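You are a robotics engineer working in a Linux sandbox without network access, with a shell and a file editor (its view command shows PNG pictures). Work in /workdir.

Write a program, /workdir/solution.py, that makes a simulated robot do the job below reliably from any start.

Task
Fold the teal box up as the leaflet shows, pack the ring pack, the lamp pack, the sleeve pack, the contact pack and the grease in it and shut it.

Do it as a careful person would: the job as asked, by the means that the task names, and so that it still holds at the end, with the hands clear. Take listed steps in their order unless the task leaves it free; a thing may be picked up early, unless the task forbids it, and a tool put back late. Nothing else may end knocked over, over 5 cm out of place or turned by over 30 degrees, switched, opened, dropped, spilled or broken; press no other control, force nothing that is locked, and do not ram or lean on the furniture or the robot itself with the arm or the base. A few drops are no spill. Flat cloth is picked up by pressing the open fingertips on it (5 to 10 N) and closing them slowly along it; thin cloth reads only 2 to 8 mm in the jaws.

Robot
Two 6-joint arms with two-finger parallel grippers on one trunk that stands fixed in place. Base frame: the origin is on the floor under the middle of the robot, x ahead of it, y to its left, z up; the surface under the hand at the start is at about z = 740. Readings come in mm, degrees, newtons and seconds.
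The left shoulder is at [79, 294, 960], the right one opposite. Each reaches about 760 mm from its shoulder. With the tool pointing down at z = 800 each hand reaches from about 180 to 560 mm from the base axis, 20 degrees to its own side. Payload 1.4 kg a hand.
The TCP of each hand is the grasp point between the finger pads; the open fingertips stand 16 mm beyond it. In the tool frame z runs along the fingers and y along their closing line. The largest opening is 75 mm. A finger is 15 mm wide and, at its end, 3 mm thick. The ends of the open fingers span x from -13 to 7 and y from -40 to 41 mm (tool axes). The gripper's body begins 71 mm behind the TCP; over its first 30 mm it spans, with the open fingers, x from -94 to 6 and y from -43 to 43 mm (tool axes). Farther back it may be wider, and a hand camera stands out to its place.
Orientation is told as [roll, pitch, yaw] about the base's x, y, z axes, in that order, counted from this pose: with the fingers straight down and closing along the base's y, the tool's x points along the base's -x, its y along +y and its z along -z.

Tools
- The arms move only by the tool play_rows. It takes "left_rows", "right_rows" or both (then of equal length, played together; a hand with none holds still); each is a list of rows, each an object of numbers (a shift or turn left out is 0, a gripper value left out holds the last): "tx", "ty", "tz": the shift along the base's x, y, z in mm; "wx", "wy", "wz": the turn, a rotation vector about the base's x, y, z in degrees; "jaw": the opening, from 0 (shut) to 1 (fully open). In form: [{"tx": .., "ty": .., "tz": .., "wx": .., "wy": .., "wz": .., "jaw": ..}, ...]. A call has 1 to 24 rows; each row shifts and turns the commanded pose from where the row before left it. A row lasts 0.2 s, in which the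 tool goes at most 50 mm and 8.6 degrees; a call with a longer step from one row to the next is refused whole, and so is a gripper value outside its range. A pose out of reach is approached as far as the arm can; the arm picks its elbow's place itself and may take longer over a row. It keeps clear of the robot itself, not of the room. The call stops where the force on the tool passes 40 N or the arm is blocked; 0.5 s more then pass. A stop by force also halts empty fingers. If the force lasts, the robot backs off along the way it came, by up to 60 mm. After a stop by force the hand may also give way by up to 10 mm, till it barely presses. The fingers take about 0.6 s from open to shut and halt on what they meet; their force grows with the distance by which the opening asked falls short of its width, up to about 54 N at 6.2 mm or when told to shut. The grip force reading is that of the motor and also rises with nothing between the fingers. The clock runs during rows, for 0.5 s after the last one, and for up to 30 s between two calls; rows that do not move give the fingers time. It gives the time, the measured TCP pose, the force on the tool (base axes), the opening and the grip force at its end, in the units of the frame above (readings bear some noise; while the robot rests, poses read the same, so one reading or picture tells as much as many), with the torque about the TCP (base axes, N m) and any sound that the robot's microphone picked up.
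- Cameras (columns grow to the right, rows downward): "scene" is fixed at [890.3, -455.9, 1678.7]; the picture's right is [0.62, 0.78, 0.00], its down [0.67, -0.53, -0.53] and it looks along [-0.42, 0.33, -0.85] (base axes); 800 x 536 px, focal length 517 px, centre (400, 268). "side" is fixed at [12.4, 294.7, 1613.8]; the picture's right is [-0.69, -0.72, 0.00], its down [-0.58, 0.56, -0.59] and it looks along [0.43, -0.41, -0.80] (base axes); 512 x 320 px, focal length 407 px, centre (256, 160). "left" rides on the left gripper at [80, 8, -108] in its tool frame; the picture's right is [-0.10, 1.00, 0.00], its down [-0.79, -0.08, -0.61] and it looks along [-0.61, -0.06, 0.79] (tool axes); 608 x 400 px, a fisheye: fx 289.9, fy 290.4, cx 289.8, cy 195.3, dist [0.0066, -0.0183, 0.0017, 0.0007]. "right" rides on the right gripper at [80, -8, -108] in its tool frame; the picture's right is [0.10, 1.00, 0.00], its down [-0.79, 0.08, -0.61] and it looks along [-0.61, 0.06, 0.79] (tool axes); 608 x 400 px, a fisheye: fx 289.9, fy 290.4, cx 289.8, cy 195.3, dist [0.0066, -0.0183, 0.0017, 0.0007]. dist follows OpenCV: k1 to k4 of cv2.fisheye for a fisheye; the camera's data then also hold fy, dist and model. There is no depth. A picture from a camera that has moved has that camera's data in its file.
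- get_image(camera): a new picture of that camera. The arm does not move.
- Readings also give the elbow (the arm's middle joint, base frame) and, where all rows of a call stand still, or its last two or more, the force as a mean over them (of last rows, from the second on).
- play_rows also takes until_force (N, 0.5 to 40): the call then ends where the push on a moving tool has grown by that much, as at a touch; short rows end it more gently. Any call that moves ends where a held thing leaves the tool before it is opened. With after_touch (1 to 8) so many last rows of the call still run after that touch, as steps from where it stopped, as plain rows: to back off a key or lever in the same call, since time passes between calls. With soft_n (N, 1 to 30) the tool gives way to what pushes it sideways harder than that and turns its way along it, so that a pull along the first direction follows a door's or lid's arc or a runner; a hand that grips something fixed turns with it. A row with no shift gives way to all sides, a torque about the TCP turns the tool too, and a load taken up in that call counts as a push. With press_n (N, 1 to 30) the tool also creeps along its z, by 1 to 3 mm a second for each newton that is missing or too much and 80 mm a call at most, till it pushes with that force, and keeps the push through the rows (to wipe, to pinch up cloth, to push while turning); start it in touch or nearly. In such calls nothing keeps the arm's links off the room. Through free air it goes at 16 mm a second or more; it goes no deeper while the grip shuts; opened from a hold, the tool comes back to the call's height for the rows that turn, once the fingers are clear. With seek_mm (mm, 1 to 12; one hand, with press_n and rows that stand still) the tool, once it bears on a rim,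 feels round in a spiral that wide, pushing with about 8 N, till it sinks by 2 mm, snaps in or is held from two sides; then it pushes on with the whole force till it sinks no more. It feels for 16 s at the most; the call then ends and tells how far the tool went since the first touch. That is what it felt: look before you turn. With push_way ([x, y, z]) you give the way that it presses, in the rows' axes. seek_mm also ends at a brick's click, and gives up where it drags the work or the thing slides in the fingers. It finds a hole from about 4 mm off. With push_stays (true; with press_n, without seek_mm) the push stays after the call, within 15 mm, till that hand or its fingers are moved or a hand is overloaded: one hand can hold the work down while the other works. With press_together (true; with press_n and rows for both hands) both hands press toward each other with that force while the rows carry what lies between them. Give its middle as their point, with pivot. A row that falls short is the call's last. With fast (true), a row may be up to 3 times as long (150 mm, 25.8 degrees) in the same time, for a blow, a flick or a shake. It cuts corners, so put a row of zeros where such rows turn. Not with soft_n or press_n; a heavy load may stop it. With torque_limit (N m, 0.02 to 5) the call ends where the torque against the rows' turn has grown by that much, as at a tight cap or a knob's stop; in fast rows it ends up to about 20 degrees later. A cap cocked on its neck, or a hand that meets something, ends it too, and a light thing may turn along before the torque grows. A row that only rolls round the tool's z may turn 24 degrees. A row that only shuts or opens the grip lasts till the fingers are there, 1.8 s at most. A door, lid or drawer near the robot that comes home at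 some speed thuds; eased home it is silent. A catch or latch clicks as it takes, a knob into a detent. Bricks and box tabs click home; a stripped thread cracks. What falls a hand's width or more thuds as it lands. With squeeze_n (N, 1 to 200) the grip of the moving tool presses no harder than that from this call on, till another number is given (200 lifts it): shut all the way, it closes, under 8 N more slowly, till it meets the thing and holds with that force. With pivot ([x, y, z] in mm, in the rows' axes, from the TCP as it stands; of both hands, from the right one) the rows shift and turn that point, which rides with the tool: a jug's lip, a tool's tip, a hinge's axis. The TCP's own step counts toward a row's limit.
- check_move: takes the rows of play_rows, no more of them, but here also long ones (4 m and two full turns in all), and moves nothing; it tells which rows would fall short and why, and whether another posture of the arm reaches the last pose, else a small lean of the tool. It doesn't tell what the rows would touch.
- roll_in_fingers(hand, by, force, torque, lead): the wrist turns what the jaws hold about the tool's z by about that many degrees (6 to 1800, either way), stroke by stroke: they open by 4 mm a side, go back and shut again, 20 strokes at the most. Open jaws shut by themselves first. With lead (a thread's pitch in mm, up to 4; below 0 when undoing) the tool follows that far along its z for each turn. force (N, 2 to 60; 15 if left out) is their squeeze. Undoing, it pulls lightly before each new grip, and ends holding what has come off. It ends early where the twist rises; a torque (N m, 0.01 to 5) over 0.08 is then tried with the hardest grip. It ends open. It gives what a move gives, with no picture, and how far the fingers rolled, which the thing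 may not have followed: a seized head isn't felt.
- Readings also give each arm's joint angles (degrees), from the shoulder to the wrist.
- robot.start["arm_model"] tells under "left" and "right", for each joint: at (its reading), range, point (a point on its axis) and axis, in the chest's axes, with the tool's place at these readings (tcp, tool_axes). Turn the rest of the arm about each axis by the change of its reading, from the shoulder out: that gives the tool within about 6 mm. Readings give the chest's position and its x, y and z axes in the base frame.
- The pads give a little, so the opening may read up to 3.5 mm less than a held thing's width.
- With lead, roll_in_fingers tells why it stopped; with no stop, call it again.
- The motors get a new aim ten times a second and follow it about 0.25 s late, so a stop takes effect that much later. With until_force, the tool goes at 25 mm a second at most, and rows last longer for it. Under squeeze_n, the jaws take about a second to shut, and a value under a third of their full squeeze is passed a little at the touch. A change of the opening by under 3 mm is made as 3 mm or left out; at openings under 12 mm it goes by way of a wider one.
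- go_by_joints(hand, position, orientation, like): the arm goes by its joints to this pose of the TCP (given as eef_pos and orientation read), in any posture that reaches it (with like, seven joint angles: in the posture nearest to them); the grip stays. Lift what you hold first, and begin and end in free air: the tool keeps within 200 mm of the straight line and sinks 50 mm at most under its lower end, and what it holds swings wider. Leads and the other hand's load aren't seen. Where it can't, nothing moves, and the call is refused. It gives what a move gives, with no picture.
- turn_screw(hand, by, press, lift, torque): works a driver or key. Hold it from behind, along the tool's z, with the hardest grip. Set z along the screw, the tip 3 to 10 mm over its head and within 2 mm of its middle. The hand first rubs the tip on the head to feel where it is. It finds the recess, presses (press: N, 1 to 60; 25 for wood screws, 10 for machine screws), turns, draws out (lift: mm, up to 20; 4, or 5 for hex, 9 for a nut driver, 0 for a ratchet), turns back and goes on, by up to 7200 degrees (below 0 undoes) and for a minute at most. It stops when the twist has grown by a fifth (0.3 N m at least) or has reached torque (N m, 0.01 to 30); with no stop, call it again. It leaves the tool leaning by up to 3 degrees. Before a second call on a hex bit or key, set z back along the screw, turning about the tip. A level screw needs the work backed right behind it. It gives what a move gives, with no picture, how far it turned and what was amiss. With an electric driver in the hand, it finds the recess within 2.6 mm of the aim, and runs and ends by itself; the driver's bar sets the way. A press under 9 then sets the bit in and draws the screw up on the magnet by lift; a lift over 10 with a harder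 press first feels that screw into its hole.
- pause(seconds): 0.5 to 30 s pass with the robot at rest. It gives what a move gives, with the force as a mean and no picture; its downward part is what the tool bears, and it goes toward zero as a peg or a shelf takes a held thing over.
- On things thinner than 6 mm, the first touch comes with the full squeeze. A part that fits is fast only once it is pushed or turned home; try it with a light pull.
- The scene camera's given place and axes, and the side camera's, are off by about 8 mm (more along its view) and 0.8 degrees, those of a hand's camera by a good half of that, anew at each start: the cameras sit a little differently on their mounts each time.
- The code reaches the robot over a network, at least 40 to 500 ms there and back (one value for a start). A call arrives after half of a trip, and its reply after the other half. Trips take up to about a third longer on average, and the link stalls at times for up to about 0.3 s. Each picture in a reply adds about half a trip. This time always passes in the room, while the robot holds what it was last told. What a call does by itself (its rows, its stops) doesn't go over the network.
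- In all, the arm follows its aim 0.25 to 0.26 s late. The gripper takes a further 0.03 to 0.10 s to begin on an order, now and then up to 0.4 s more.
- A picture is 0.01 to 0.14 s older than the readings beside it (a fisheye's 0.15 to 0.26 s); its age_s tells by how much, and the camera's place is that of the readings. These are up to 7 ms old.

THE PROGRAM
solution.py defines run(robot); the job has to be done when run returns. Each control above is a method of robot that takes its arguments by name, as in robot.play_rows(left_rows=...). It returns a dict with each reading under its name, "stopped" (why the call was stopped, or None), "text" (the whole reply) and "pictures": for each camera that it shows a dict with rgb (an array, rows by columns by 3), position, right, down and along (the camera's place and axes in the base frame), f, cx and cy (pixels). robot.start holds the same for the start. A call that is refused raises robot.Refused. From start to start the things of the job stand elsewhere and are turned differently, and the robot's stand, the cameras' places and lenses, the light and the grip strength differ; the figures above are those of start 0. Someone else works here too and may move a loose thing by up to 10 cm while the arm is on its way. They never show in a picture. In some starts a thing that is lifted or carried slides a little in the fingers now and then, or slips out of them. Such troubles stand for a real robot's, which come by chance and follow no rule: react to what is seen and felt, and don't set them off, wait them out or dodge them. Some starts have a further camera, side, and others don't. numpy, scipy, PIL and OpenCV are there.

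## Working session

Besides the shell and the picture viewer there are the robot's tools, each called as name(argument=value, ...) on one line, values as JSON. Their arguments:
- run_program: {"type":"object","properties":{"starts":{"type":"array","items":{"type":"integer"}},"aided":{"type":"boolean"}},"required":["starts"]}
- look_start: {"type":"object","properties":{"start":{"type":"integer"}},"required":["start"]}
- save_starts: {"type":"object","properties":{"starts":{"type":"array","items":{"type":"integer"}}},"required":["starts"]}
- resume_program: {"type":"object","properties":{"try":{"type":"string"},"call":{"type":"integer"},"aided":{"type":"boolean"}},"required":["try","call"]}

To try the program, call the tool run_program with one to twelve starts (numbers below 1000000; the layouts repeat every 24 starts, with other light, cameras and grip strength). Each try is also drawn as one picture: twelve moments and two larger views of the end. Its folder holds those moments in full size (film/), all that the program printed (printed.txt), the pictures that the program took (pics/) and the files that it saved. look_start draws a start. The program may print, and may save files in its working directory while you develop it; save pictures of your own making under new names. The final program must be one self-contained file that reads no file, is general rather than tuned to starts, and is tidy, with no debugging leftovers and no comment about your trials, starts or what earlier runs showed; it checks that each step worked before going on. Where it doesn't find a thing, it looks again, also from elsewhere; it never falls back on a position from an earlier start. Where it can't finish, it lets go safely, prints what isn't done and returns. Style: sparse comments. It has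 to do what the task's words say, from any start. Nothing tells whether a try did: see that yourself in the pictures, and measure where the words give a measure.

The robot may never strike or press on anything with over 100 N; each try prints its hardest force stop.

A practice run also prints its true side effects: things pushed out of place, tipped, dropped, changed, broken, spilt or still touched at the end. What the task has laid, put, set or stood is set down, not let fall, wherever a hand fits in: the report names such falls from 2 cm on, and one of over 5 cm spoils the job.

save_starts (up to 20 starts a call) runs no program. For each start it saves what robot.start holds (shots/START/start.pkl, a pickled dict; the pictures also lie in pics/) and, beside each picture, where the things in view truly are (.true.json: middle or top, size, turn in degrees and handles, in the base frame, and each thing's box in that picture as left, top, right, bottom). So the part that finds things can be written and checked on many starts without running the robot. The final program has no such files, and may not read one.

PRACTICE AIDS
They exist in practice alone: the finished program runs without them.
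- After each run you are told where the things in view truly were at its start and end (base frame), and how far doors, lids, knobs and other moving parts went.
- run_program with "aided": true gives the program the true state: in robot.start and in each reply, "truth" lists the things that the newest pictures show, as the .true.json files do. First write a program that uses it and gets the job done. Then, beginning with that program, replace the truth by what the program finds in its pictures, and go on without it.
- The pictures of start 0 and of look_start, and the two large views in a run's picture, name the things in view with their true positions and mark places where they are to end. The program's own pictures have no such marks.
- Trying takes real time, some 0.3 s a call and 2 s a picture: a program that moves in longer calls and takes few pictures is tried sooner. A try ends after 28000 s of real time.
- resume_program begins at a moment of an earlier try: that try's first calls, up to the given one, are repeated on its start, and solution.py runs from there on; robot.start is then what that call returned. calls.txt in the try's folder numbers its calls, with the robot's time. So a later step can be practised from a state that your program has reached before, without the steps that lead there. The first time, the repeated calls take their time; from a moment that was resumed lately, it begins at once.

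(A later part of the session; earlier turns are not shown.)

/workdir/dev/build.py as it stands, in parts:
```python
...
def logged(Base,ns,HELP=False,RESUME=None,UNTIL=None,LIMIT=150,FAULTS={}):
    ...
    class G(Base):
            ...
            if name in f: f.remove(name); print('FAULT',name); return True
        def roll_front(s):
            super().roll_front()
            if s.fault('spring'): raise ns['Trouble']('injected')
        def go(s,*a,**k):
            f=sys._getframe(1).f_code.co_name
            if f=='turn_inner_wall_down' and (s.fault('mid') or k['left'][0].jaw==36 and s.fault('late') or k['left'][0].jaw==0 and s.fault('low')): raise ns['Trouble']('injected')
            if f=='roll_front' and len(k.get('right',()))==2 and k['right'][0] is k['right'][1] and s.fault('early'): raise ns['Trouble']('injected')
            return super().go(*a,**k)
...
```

```bash
cd /workdir; f(){ sed -n '/FAULT/,/== 11/p' runs/081_start$1/out.txt | grep -v "park\|restate\|look t\|fit right\|press_tabs t.*e\[.*|  *$" | sed 's/turn_inner_wall_down/tiwd/; s/roll_front/rf/; s/ t=[0-9]*//; s/ r\[[^|]*|/ |/' | cut -c1-130; }; echo 297; f 297 | sed -n 3,34p; echo 308; f 308 | sed -n '3,4p;7,18p;22,40p'
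```

```text
297
#159 let_go l[31 -74 32] e[-1 12 10] F[-2 4 2] o43/0 | I=39 T=93 F=88
#160 let_go l[45 -77 106] e[0 0 -4] F[-2 3 -2] o75/0 | 433,-201,190 RFe=88 I=24 T=54 F=49 LFe=78
#161 let_go | 
#162 let_go | R=85 RFe=83 L=79
 fit left ok 226/23 e[-0.3 1.9 0.1] RFe:90/83 RBe:56/65 I:40/24 T:33/54 F:89/49 LFe:69/78
 fit left ok 247/0 e[2.6 6.2 -0.4] RFe:90/83 I:40/24 T:27/54 F:65/49 L:65/79 LFe:69/78
#177 rf l[30 -250 105] e[0 0 -5] F[-2 0 -1] o40/0 | 
#178 rf l[29 -239 46] e[-1 1 1] F[2 -2 3] o40/0 | 
#179 rf | R=80 RFe=78
#180 rf l[30 -180 12] e[0 0 2] F[1 -2 3] o40/0 | 
#181 rf l[31 -180 18] e[1 -2 -2] F[0 -1 -1] o40/0 | R=72 RFe=73 LFe=77
#182 rf l[27 -96 48] e[-3 4 7] F[-2 -1 -1] o40/0 | RFe=85 F=71 L=75 LFe=84
#183 rf | R=89 RFe=88 F=72
#184 rf l[29 -81 57] e[-1 6 13] F[1 -5 2] o49/0 | RFe=90 I=27 T=52 F=90 L=78 LFe=110
#185 tiwd l[27 -36 57] e[-3 8 20] F[2 -2 8] o51/1 | I=40 T=55 L=84
#186 tiwd l[30 -42 68] e[0 1 -1] F[1 -6 0] o54/0 | RFe=89 I=31 T=67 F=78 LFe=88
#187 tiwd l[30 -44 45] e[0 0 7] F[1 -1 7] o51/1 | R=90 RFe=92 I=48 T=71 F=81 L=89 LFe=89
#188 tiwd l[29 -37 55] e[-1 3 0] F[0 1 0] o55/0 | R=89 RFe=89 I=33 T=76 F=82 L=88
#189 tiwd l[31 -64 15] e[1 -14 -13] F[3 -4 3] o44/3 | R=90 RFe=90 RBe=64 I=72 T=90 F=89 L=89 LFe=90
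#190 tiwd l[31 -73 7] e[1 5 -1] F[1 -1 2] o36/2 | 432,-200,191 R=89 I=66 T=91
#191 tiwd l[30 -79 8] e[0 4 0] F[-3 9 5] o10/58 | 433,-200,191 t1 z743 R=90 I=110 T=70 F=90
#192 rf | 431,-200,190 t3 z746 B=-3 I=106 T=74
#194 slide l[62 -188 9] e[2 3 1] F[0 0 2] o8/58 | 400,-84,205 t3 z746 
#195 press_tabs l[33 -82 9] e[3 1 1] F[1 0 1] o9/9 | 400,-84,205 t3 z747 
#196 press_tabs l[39 -82 25] e[-3 2 2] F[2 -1 1] o9/10 | 404,-85,205 t6 z751 B=0 I=105 T=75
#197 press_tabs ['heard: click, click'] l[-68 -85 65] e[3 -2 -10] F[1 -1 15] o9/10 | 400,-82,205 t1 z743 I=100 T=80
#198 press_tabs l[-67 -87 62] e[4 -4 -14] F[0 2 22] o9/10 | 400,-82,205 I=98 T=83
#199 press_tabs l[-67 -87 62] e[4 -4 -14] F[0 2 22] o9/10 | I=96 T=85
#200 press_tabs l[31 -85 106] e[1 -2 -4] F[3 -4 -1] o75/0 | I=95 T=84
 fit left ok 203/1 e[0.5 -7. -0.5] RBe:54/64
== 11 bending the near wing after #202 real 31
308
#184 let_go l[32 -120 83] e[1 -8 -6] F[-5 4 -1] o0/42 | RFe=80 I=4 T=5 F=66 LFe=78
#185 let_go l[38 -144 106] e[1 -5 -6] F[-1 2 -2] o0/41 | RFe=70 I=1 T=1 F=32 LFe=58
 fit left ok 201/1 e[-2.2 -1.4 -0.3] RBe:57/64 RFe:44/70 I:24/1 T:-20/1
 fit left ok 168/6 e[-1.1 -1.3 -0.5] RBe:56/64 RFe:44/70 I:183/1 T:175/1
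#202 rf l[32 -249 108] e[2 1 -2] F[-1 0 -2] o40/0 | 
#203 rf l[28 -239 48] e[-2 1 3] F[3 -3 2] o40/0 | 
#204 rf | 449,-206,188 R=80 F=31
#205 rf l[31 -182 9] e[1 -2 -1] F[2 -3 2] o40/0 | F=32
#206 rf l[32 -181 14] e[2 -3 -6] F[0 -1 -2] o40/0 | 448,-206,188 R=72 F=34
#207 rf l[29 -101 42] e[-1 -1 1] F[1 -5 -3] o40/0 | RFe=108 L=66 I=2 T=5 F=96 LFe=104
#208 rf | 450,-209,187 R=89 RFe=102 I=6 T=11 F=91 LFe=94
#209 rf l[20 -110 56] e[-10 -22 13] F[1 -12 6] o48/0 | 453,-221,185 RFe=110 T=12 LFe=95
#210 tiwd l[20 -67 59] e[-10 -24 22] F[2 -7 14] o51/0 | 453,-222,184 RFe=97 I=7 T=9 LFe=93
#211 tiwd l[30 -69 47] e[0 -26 -25] F[-1 -1 -2] o51/0 | 453,-222,185 RFe=90 T=8 F=90
#214 let_go l[49 -131 102] e[-3 -8 -8] F[-4 8 0] o75/0 | 454,-222,185 R=90 RFe=89 I=3 F=78 LFe=84
#215 let_go | 
#216 let_go | 461,-257,188 R=83 RFe=81 I=1 T=1 F=48 LFe=68
 fit left ok 318/3 e[-1.2 -0.9 -0.5] RFe:68/81
 fit left ok 233/4 e[1.5 -2.9 -1. ] RFe:68/81 I:112/1 T:74/1 F:39/48
#229 bring l[71 -145 98] e[1 0 5] F[0 1 0] o0/39 | 
#230 bring l[111 -222 99] e[1 0 -4] F[1 -1 -2] o0/40 | 437,-193,193 RFe=71 I=0 T=0 F=15
 fit left ok 181/5 e[-2.4 -0.9 0.3] I:230/0 T:87/-0
#237 rf l[29 -249 108] e[-1 1 -2] F[-1 0 -1] o40/0 | 
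#238 rf l[30 -241 45] e[0 -1 0] F[1 -1 3] o40/0 | 
#239 rf | 435,-193,193 R=79
#240 rf | 431,-194,194 t5 z759 R=78
#241 rf l[30 -182 10] e[0 -2 0] F[1 -4 4] o40/0 | F=23
#242 rf l[32 -182 14] e[2 -4 -6] F[0 -1 -1] o40/0 | 435,-193,193 R=72 I=1 T=1 F=36
#243 rf l[28 -102 42] e[-2 -2 0] F[-1 -6 0] o40/0 | 435,-194,193 RFe=117 I=4 T=8 F=97 LFe=108
#244 rf | 438,-197,193 R=88 RFe=111 I=8 T=13 F=91 LFe=96
#245 rf l[23 -109 56] e[-7 -22 12] F[1 -11 8] o48/0 | 441,-203,191 R=89 RFe=113 L=70 I=10 T=46 LFe=108
#246 tiwd l[24 -61 61] e[-6 -17 24] F[2 -6 13] o52/0 | RFe=107 L=75 I=9 T=60 LFe=115
#247 tiwd l[22 -62 69] e[-8 -18 -4] F[-1 -2 2] o52/0 | RFe=97 I=6 T=50 LFe=104
```

```bash
cd /workdir; sed -n '/== 11/,$p' runs/081_start297/out.txt | grep -v "park\|restate\|look t" | sed 's/ t=[0-9]*//' | cut -c1-170 | sed -n 1,24p; for s in 304 309 298 305; do echo $s; sed -n '/FAULT/,/== 11/p' runs/081_start$s/out.txt | grep "let_go l\|let_go t.* l\[\|fit left\|take_wall\|turn_inner" | sed 's/turn_inner_wall_down/tiwd/; s/ t=[0-9]*//; s/ r\[[^|]*|/ |/' | cut -c1-110 | head -7; done
```

```text
== 11 bending the near wing after #202 real 31
 fit left ok 203/2 e[0.1 -7. -0.5] RBe:52/64
#205 take_wall l[40 -83 105] e[-1 1 1] F[-2 3 1] o44/0 | 
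#206 take_wall l[24 -82 27] e[-1 1 1] F[2 -2 2] o44/0 | B=-1
#207 take_wall l[25 -82 26] e[0 1 0] F[0 0 1] o9/58 | 401,-85,205 I=96
#208 slide l[8 -36 27] e[0 0 1] F[0 -3 1] o9/58 | 422,-131,193 t0 z743 
 fit right ok 208/1 e[0.2 -1.8 0. ] RBe:52/64
#211 bend l[12 -92 62] e[1 -5 -5] F[6 -6 -1] o9/58 | 436,-119,195 t15 z787 T=85
#212 bend r[127 226 182] e[0 -1 -1] F[-3 4 1] o64/0 | 436,-120,195 t15 z787 
#213 bend r[96 234 134] e[1 -1 1] F[0 0 2] o64/0 | Lid=4
#214 bend r[79 230 142] e[1 -1 0] F[1 0 0] o0/45 | 435,-120,195 t15 z787 
#215 bend r[134 224 188] e[1 -1 -3] F[-1 -1 -3] o50/0 | 
#216 bend l[29 -88 32] e[2 -6 6] F[-3 1 6] o9/58 | 420,-123,193 t4 z748 
 fit right ok 246/0 e[-0.4 -2.9 -0.8] RBe:49/64
#219 bend l[11 -83 65] e[1 -3 -3] F[5 -6 0] o9/58 | 435,-122,195 t16 z790 
#220 bend r[128 226 182] e[1 -1 -1] F[0 -1 0] o64/0 | 
#221 bend r[93 235 134] e[-1 1 1] F[1 0 2] o64/0 | 
#222 bend r[77 232 141] e[-2 0 0] F[1 0 -1] o0/42 | 
#223 bend r[132 226 186] e[-1 0 -5] F[-2 0 -2] o50/0 | 
#224 bend l[28 -79 31] e[1 -4 5] F[-3 0 5] o9/58 | 421,-125,192 t3 z747 
 fit right ok 243/0 e[-0.1 -1.7 0.2] RBe:47/64
#227 bend l[11 -84 66] e[0 -3 -3] F[-5 6 -1] o9/59 | 435,-122,194 t17 z790 
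#228 bend r[127 226 182] e[-1 -1 -1] F[-1 2 -2] o64/0 | 
#229 bend r[95 233 134] e[1 -2 1] F[1 0 2] o64/0 | 
304
#174 let_go l[26 -68 8] e[-1 1 1] F[-2 4 -1] o36/3 | 
#175 let_go l[35 -73 107] e[-7 -2 -3] F[2 -5 -2] o75/0 | 435,-203,188 RFe=87 I=26 T=56 F=50 L=78 LFe=77
 fit left ok 227/2 e[-4.2 -0.1 0. ] RFe:46/84 RBe:56/67 I:38/26 T:42/56
 fit left ok 219/1 e[-3.1 -1.6 -0.4] RFe:46/84 I:66/26 T:18/56 LFe:59/77
#200 tiwd l[26 -38 64] e[-4 6 27] F[2 -2 10] o52/3 | I=40 T=45 L=80
#201 tiwd l[27 -45 74] e[-3 0 -2] F[1 0 0] o51/0 | RFe=89 I=32 T=57 F=78 LFe=90
#202 tiwd l[28 -43 63] e[-2 -2 19] F[2 -1 10] o53/2 | I=39 T=55 F=82 L=81 LFe=96
309
#217 let_go l[29 -66 8] e[1 2 2] F[-3 6 0] o36/2 | 446,-202,190 
#218 let_go l[40 -75 100] e[-4 -6 -10] F[1 -3 -3] o75/0 | RFe=87 I=27 T=56 F=50 LFe=77 L=77
 fit left ok 229/1 e[-0.6 3.9 0.2] RFe:8/81 RBe:44/66 I:39/27 T:31/56 F:64/50 L:69/77
 fit left ok 261/23 e[-3.7 9.1 0.5] RFe:8/81 RBe:46/66 I:124/27 T:63/56 F:64/50 L:66/77
#243 tiwd l[27 -36 66] e[-3 8 29] F[2 -2 9] o52/2 | I=36 T=49 LFe=114 L=80
#244 tiwd l[27 -48 78] e[-3 -1 -1] F[-3 6 0] o51/0 | RFe=88 I=33 T=59 F=74 LFe=90 L=79
#245 tiwd l[28 -39 68] e[-2 1 22] F[2 -3 10] o54/1 | RFe=89 I=34 F=80 LFe=100 L=81
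298
#174 let_go ['head pan, tilt: [-6.0, 63.1]'] l[28 -75 42] e[-2 6 7] F[1 1 1] o50/0 | T=94 I=21
#175 let_go ['head pan, tilt: [-6.0, 63.1]'] l[42 -82 104] e[0 -3 -6] F[3 -9 -2] o75/0 | RFe=87 F=50 T=52 I=12
 fit left ok 266/3 e[-1.7 -0.9 -0. ] RFe:11/84 T:14/52 I:53/12 RBe:51/67
 fit left ok 257/1 e[0.1 -0.2 -0.3] RFe:11/84 T:13/52 I:56/12 RBe:56/67 LFe:64/78
#200 tiwd ['head pan, tilt: [-6.0, 63.1]'] l[26 -47 39] e[-4 -3 2] F[0 1 4] o52/2 | RFe=89 F=86 T=89 I=30 LFe=
#201 tiwd ['head pan, tilt: [-6.0, 63.1]'] l[27 -71 26] e[-3 7 18] F[1 -5 6] o36/1 | RFe=90 F=88 T=97 I=41 LFe
#202 tiwd ['head pan, tilt: [-6.0, 63.1]'] l[26 -71 20] e[-4 7 19] F[0 0 6] o36/2 | I=47
305
#219 let_go l[26 -68 42] e[-3 6 6] F[1 0 1] o52/0 | I=12 T=95
#220 let_go l[39 -74 105] e[-1 -1 -5] F[3 -7 -2] o74/0 | 445,-204,192 RFe=87 I=4 T=52 F=50 LFe=78
 fit left ok 280/5 e[-2.1 -1.1 -0.3] RFe:53/83 RBe:45/66 I:45/4 T:15/52
 fit left ok 256/0 e[-4.5 -1.5 0.2] RFe:53/83 RBe:39/66 I:41/4 T:18/52
#245 tiwd l[27 -45 45] e[-3 -1 8] F[0 0 6] o51/2 | 444,-205,192 RFe=89 L=90 I=21 T=90 F=83 LFe=89
#246 tiwd l[26 -39 56] e[-4 1 1] F[1 2 0] o55/0 | L=88 I=15 T=86
#247 tiwd l[26 -54 33] e[-4 -3 6] F[0 1 4] o44/3 | 443,-205,192 L=90 I=48 T=81 F=86
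```

```bash
cd /workdir; for s in 298 255 304; do sed -n '/== 11/,/== 12/p' runs/081_start$s/out.txt | grep "bend t" | sed 's/ t=[0-9]*//; s/\[.head pan[^]]*\]..\]*//' | cut -c1-120 | sed -n '1p;3,4p'; done; echo; grep -h -A4 "== 11" runs/0{76,77,79,81}_*/out.txt >/dev/null; for d in runs/0{77,79,81}_*; do sed -n '/== 11/,/== 12/p' $d/out.txt | grep "bend t" | sed -n '1p;4p' | grep -o " t[0-9]* z[0-9]*\| o[0-9]*/[0-9]* | [0-9]*,\| r\[[^]]*\] e\[[^]]*\] F\[[^]]*\] o[0-9]*" | sed 's/ r\[.*\] o/ o/; s/ o[0-9]*\/[0-9]* | [0-9]*,//' | tr -d '\n'; echo -n ' ;'; done; ls runs/081_start297/film
```

```text
#224 bend  l[9 -92 66] e[0 -1 0] F[-6 7 1] o9/56 | 434,-128,193 t21 z789 
#226 bend  r[95 235 135] e[0 1 1] F[3 -1 0] o64/0 | Lid=4
#227 bend  r[77 231 144] e[-1 0 2] F[2 0 0] o2/57 | 437,-126,194 t21 z787 T=88 Rw=37 Lid=7
#199 bend l[11 -91 68] e[1 -4 1] F[3 -4 1] o9/58 | 433,-125,193 t21 z789 I=95 Lid=4
#201 bend r[96 236 136] e[1 1 3] F[0 0 3] o64/0 | 
#202 bend r[80 232 145] e[1 1 3] F[2 0 0] o2/58 | 436,-122,195 t21 z787 T=85 Rw=36 Lid=6
#227 bend l[14 -90 64] e[1 -9 -6] F[-4 7 0] o9/56 | 433,-121,193 t20 z786 I=94
#229 bend r[96 236 133] e[2 1 0] F[1 1 1] o64/0 | 
#230 bend r[80 233 142] e[2 1 0] F[2 1 0] o2/56 | 438,-117,194 t20 z785 Rw=38 Lid=7 T=86

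 t21 z788 o2 t21 z787 ; ; t13 z789 o0 ; t21 z789 o2 t21 z788 ; ; ; t21 z788 o2 t21 z787 ; t21 z789 o2 t21 z787 ; t21 z789 o2 t21 z788 ; t21 z789 o2 t21 z787 ; t21 z790 o2 t21 z788 ; t21 z788 o2 t21 z787 ; t21 z788 o2 t21 z787 ; t21 z789 o2 t21 z787 ; t21 z789 o2 t21 z786 ; ; t21 z789 o2 t21 z787 ; t21 z789 o2 t21 z787 ; t21 z788 o2 t21 z787 ; t21 z789 o2 t21 z788 ; t21 z788 o2 t20 z787 ; t21 z789 o2 t21 z788 ; t21 z788 o2 t21 z787 ; t21 z789 o2 t20 z787 ; t21 z789 o2 t21 z787 ; t21 z788 o2 t21 z787 ; t15 z787 o0 t15 z787 ; t21 z789 o2 t21 z787 ; ; t20 z786 o2 t20 z785 ; t21 z788 o2 t20 z787 ; t21 z788 o2 t21 z787 ; t21 z789 o2 t21 z788 ; ;00_0s.png
01_28s.png
02_54s.png
03_72s.png
04_100s.png
05_127s.png
06_158s.png
07_203s.png
08_255s.png
09_301s.png
10_373s.png
11_460s.png
```

```bash
cd /workdir; grep -B3 -A3 "missed the front" runs/081_start299/out.txt | sed 's/ t=[0-9]*//' | cut -c1-130; grep -h -B2 "a pose was out" runs/081_start308/out.txt | cut -c1-230;  sed -n '/== 18/,/== 19/p' runs/081_start308/out.txt | grep "la=\|find" | sed 's/ t=[0-9]*//' | cut -c1-130 | tail -8; sed -n '/== 17/,/== 18/p' runs/081_start308/out.txt | grep "la=" | sed 's/ t=[0-9]*//' | cut -c1-130 | tail -3
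```

```text
#256 take_wall l[60 -83 98] e[-1 0 1] F[2 -4 0] o44/0 | 
#257 take_wall l[27 -84 27] e[2 -1 1] F[2 -5 0] o44/0 | 
#258 take_wall l[27 -82 28] e[2 1 2] F[-1 1 1] o1/52 | 432,-208,188 RFe=93
rolling the front wall over: missed the front wall
#259 let_go l[27 -82 28] e[0 0 0] F[0 3 0] o1/52 | 
#260 let_go l[42 -86 103] e[-1 -4 -7] F[1 -4 -3] o1/53 | 413,-204,190 t18 z784 R=69
#261 let_go r[161 189 191] e[0 0 0] F[0 0 0] o75/0 | 
#393 carry_to t=777 l[-209 -115 10] e[-12 11 14] F[4 -4 6] o47/16 | ri=533,182,762t20 sl=424,186,750 gr=487,192,758t20
#394 carry_to t=779 ["left hand out of reach, approached as far as the arm can: row 1 (row 1: the arm can't take that pose from this"] l[-211 -114 11] e[-2 1 -94] F[1 0 0] o57/0 | ri=534,182,761t21 gr=486,199,750
packing the ring pack: a pose was out of reach
  find lamp pack (array([488., 115., -20.]), array([-2,  0,  0]))
#445 take_up l[-138 -80 7] e[1 0 0] F[-4 5 -1] o40/16 | 404,-21,210 ri=458,-26,753 la=491,115,751
#446 carry_to l[-137 -83 87] e[2 -3 -6] F[3 -7 -2] o40/16 | 403,-22,210 ri=457,-27,753 la=488,117,831t1
#447 carry_to l[2 -33 88] e[1 -2 -4] F[1 -4 -2] o40/16 | la=389,2,829t1
#448 carry_to l[2 -31 38] e[1 0 2] F[0 1 2] o40/16 | la=390,1,781t1
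#449 carry_to l[2 -28 20] e[1 3 12] F[2 -9 6] o39/16 | 404,-23,210 ri=462,-29,753 la=393,-3,765t17
#450 carry_to l[0 -28 99] e[-1 0 -6] F[3 -7 -1] o49/0 | la=393,-3,764t18
  find lamp pack (array([399., -12., 121.]), array([ 6, -9,  1]))
#378 fetch l[-200 -97 18] e[4 -4 -92] F[-2 1 -1] o0/39 | ri=542,160,750 la=491,119,751 sl=427,186,750 gr=485,191,750
#388 take_up l[-209 -92 -1] e[-2 0 0] F[0 -1 1] o75/0 | la=490,115,751
```

```bash
cd /workdir; ls; wc -l src/*; cat src/a_core.py
```

```text
dev
geo.py
keep
pics
runs
shots
solution.py
src
src_old_ctx9
start0
view
  285 src/a_core.py
   76 src/b_model.py
  283 src/c_vision.py
  130 src/d_hands.py
  274 src/e_goods.py
  477 src/f_fold.py
  104 src/g_job.py
 1629 total
"""Folds the teal mailer box, packs the five goods in it and shuts it. Lengths in mm, angles in degrees, forces in N."""
import contextlib
import itertools
import re

import cv2
import numpy as np
from scipy import ndimage
from scipy.optimize import least_squares
from scipy.spatial import cKDTree
from scipy.spatial.transform import Rotation

TABLE = 740.0
X, Y, Z = np.eye(3)
HANDS = ("left", "right")


class Trouble(Exception):
    """A step did not work."""


# ---------------------------------------------------------------- geometry

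def vec(*a):
    return np.array(a, float)


def unit(v):
    return v / (np.linalg.norm(v) + 1e-12)


def turn(axis, deg):
    x, y, z = axis
    K = np.array([[0, -z, y], [z, 0, -x], [-y, x, 0]])
    a = np.radians(deg)
    return np.eye(3) + np.sin(a) * K + (1 - np.cos(a)) * K @ K


def rotvec(v):
    return turn(unit(v), np.linalg.norm(v))


def logrot(R):
    return Rotation.from_matrix(R).as_rotvec(degrees=True)


def heading(deg):
    return turn(Z, deg) @ X


def bearing(v):
    return np.degrees(np.arctan2(v[1], v[0]))


def wrap(deg):
    return (deg + 180) % 360 - 180


def tool(body, tilt=0, toward=0):
    """Fingers down, the gripper's body toward one bearing, the tips tilted toward another."""
    return turn(heading(toward - 90), tilt) @ turn(Z, body) @ np.diag([-1.0, 1, -1])


# ---------------------------------------------------------------- arms

TIP = vec(0, 0, 16)
STIFFNESS = vec(80, 80, 80, 10, 10, 10)   # N m / rad
BENDING = vec(0, .07, .08, .4, .45, 0)    # degrees / N m that the readings miss
MOST_GIVE = 100.0, 16.0                   # mm, degrees; much more counts as a blocked arm
REST = vec(0, 0, 90, 0, 90, 0)
ALONG, WALL = heading(102), -672.0        # the arms keep to the left of this plane


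class Arm:
    """Kinematics of one arm. errors: joint offsets, shift, camera shift, camera turn."""

    def __init__(self, name):
        self.name = name
        self.sign = s = 1 if name == "right" else -1
        self.base = vec(60, -300 * s, 960)
        self.points = self.base + [[0, 0, 0], [20, 0, 0], [20, 0, 264], [265, 0, 324], [339, 0, 324], [339, 0, 324]]
        self.axes = np.array([Z * s, Y, Y, Y, -Z * s, X * s])
        self.errors = np.zeros(15)
        self.q = self.aim = None
        self.lag = np.zeros(6)

    def chain(self, q):
        R, t, P, A = np.eye(3), np.zeros(3), [], []
        for point, axis, angle in zip(self.points, self.axes, q - REST):
            P.append(R @ point + t)
            A.append(R @ axis)
            R = R @ turn(axis, angle)
            t = P[-1] - R @ point
        return R @ (self.base + [505.3, 0, 280]) + t, R @ turn(Y, 90), np.array(P), np.array(A)

    def fk(self, q):
        return self.chain(q)[:2]

    def ik(self, p, R):
        """Joint angles, and the room that is left to the nearest limit."""
        x, _, z = R.T
        wrist = p - 166.3 * z - 44 * x
        out = heading(bearing(wrist - self.base))
        pitch = np.arctan2(-z[2], z @ out)
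        up = out * np.sin(pitch) + Z * np.cos(pitch)
        J = wrist - self.base - 74 * (out * np.cos(pitch) - Z * np.sin(pitch)) - 20 * out
        span = np.linalg.norm(J)
        a, b, d = 264, 252.2, np.clip(span, 20, 515)
        q2 = 90 - np.degrees(np.arctan2(J[2], J @ out) + np.arccos((a * a + d * d - b * b) / (2 * a * d)))
        q3 = 193.76 - np.degrees(np.arccos((a * a + b * b - d * d) / (2 * a * b)))
        q4 = np.degrees(pitch) - q2 - q3 + 90
        side = self.sign * np.degrees(np.arcsin(z @ np.cross(Z, out)))
        q6 = self.sign * np.degrees(np.arctan2(x @ np.cross(up, z), -x @ up))
        room = min((510 - span) / 2, 88 - abs(q4), 75 - abs(side), 118 - abs(q6), 165 - q3,
                   (p[0] + R[0] @ [80, 0, -108] - 190) / 3, (p[0] + R[0] @ [-94, 0, -90] - 165) / 3,
                   (wrist[0] - 180) / 3, (J[0] + 20 * out[0] - 132) / 2,
                   (min((wrist + 110 * up) @ ALONG, wrist @ ALONG - 20) - WALL - 40) / 3)
        return vec(self.sign * bearing(out), q2, q3, q4, 90 - side, q6), room

    def sag(self, q):
        p, R, P, A = self.chain(q)
        loads = ((P[1:3].mean(0), 1.2, 1), (P[2:4].mean(0), 1.0, 2), (P[4], .5, 3), (p + R @ [-44, 0, -110], 1.0, 5))
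        torque = sum(np.cross(at - P, -9.81e-3 * kg * Z) * (np.arange(6) <= last)[:, None] for at, kg, last in loads)
        return BENDING * (torque * A).sum(1)

    def shift(self, errors):
        q = vec(0, 20, 90, 70, 90, 0)
        return errors[6:9] + self.fk(q)[0] - self.fk(q + np.r_[0, 0, 0, errors[3:6]])[0]

    def true_pose(self, q, errors=None):
        errors = self.errors if errors is None else errors
        p, R = self.fk(q + errors[:6] + self.sag(q))
        return p + self.shift(errors), R

    def command(self, point, R, at=TIP, force=None):
        """Joint aim that puts the tool's point `at` on `point` while it pushes with `force`."""
        q = self.ik(point - R @ at - self.shift(self.errors), R)[0] - self.errors[:6]
        q = q - self.sag(q) + self.lag
        if force is not None:
            p, R, P, A = self.chain(q)
            give = np.degrees(np.cross(A, p + R @ at - P) @ force / 1000 / STIFFNESS)
            p1, R1 = self.fk(q + give)
            q = q + give / max(1, np.linalg.norm(p1 - p) / MOST_GIVE[0], np.linalg.norm(logrot(R1 @ R.T)) / MOST_GIVE[1])
        return q


class Way:
    """A waypoint: where the tool's point `at` goes, its axes, the opening in mm and the push."""

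    def __init__(self, point=None, R=None, jaw=None, force=None, at=None):
        self.point, self.R, self.jaw, self.force, self.at = point, R, jaw, force, at


def line(start, end, step):
    """Rows (place, axes, opening) from one pose to another."""
    (p, R), (p1, R1, jaw) = start, end
    w = logrot(R1 @ R.T)
    n = int(max(np.linalg.norm(p1 - p) / step, np.linalg.norm(w) / 8)) + 1
    return [(p + (p1 - p) * k / n, rotvec(w * k / n) @ R, jaw) for k in range(1, n + 1)]


class Motion:
    """Moves the hands along waypoints that are given in a frame on the table."""

    def __init__(self, robot):
        self.robot = robot
        self.arms = {h: Arm(h) for h in HANDS}
        self.origin, self.axes = vec(0, 0, TABLE), np.eye(3)
        self.read, self.clicks = {}, 0
        self.take(robot.start)
        self.want = {}
        for h in HANDS:
            self.resync(h)

    def take(self, reply):
        self.read.update(reply)
        for h, arm in self.arms.items():
            if h + "_eef_pos" in reply:
                R = Rotation.from_euler("xyz", reply[h + "_orientation"], degrees=True).as_matrix() @ tool(0)
                arm.q = arm.ik(vec(*reply[h + "_eef_pos"]), R)[0]
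        return reply

    def call(self, name, **args):
        reply = getattr(self.robot, name)(**args)
        self.clicks += reply["text"].count("click")
        return self.take(reply)

    def resync(self, h):
        arm = self.arms[h]
        arm.aim = arm.fk(arm.q)
        self.relax(h)

    def relax(self, h):
        """The next waypoints count from where the hand is."""
        arm = self.arms[h]
        p, R = arm.true_pose(arm.q)
        self.want[h], arm.lag = Way(p + R @ TIP, R, at=TIP), np.zeros(6)

    def restate(self, h):
        """A stop leaves the commanded pose a little unknown; this sets it outright."""
        p, R = self.arms[h].aim
        self.call("go_by_joints", hand=h, position=p.tolist(), like=list(self.read[h + "_joint angles"]),
                  orientation=Rotation.from_matrix(R @ tool(0).T).as_euler("xyz", degrees=True).tolist())

    def trim(self, h):
        """Makes up for what the joints trail by, as long as the hand goes on the same way."""
        arm = self.arms[h]
        arm.lag = np.clip(arm.ik(*arm.aim)[0] - arm.q, -2.5, 2.5)

    def world(self, p):
        return self.origin + self.axes @ p

    def local(self, p):
        return (p - self.origin) @ self.axes

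    def tip(self, h, at=TIP):
        p, R = self.arms[h].true_pose(self.arms[h].q)
        return self.local(p + R @ at)

    def resolve(self, h, way):
        """Fills what the waypoint leaves out from the one before, and gives the joint aim."""
        last = self.want[h]
        at = last.at if way.at is None else way.at
        point = last.point + last.R @ (at - last.at) if way.point is None else self.world(way.point)
        R = last.R if way.R is None else self.axes @ way.R
        force = None if way.force is None else self.axes @ way.force
        self.want[h] = Way(point, R, way.jaw, force, at)
        return self.arms[h].command(point, R, at, force)

    def go(self, step=45, **hands):
        """Straight lines, at most `step` mm a row."""
        paths = {}
        for h in HANDS:
            pose = self.arms[h].aim
            for way in hands.pop(h, ()):
                start, pose = pose, self.arms[h].fk(self.resolve(h, way))
                paths.setdefault(h, []).extend(line(start, (*pose, way.jaw), step))
        self.play(paths, **hands)

    def fly(self, carrying=False, **hands):
        """Through free air, by the joints."""
        paths = {}
        for h, ways in hands.items():
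            arm = self.arms[h]
            q, arm.lag = arm.ik(*arm.aim)[0], np.zeros(6)
            for way in ways:
                q1 = self.resolve(h, way)
                for n in range(1, 80):
                    poses = [arm.fk(q + (q1 - q) * k / n) for k in range(n + 1)]
                    if all(np.linalg.norm(a[0] - b[0]) < 48 and np.trace(a[1] @ b[1].T) > 2.9785
                           for a, b in zip(poses, poses[1:])):
                        break
                paths.setdefault(h, []).extend((*pose, way.jaw) for pose in poses[1:])
                q = q1
        self.play(paths, carrying)

    def play(self, paths, carrying=False, **options):
        """Card that slips in the fingers stops a call. Unless a thing is being carried, the paths are then taken up again."""
        slips = 0
        while any(paths.values()):
            parts, args = {h: path[:24] for h, path in paths.items() if path}, {}
            count = max(map(len, parts.values()))
            for h, part in parts.items():
                arm, rows = self.arms[h], []
                for p, R, jaw in part:
                    step = np.r_[p - arm.aim[0], logrot(R @ arm.aim[1].T)]
                    rows.append(dict(zip(("tx", "ty", "tz", "wx", "wy", "wz"), np.round(step, 4).tolist())))
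                    if jaw is not None:
                        rows[-1]["jaw"] = float(np.clip(jaw / 75, 0, 1))
                    arm.aim = p, R
                args[h + "_rows"] = rows + [{"tx": 0.0}] * (count - len(rows))
            reply = self.call("play_rows", **args, **options)
            slip = re.search(r"row (\d+).*left the tool", reply["stopped"] or "")
            if slip and not carrying and (slips := slips + 1) < 5:
                for h, arm in self.arms.items():
                    first, *rest = paths.get(h, [])[int(slip[1]) - 1:] or [(*arm.aim, None)]
                    arm.aim = arm.fk(arm.q)
                    paths[h] = line(arm.aim, first, 20) + rest
                continue
            halted = [h for h in HANDS if reply["stopped"] or h + " hand out of reach" in reply["text"]]
            for h in halted:
                self.resync(h)
            if halted:
                raise Trouble(reply["stopped"] or "a pose was out of reach")
            paths = {h: path[24:] for h, path in paths.items()}
```

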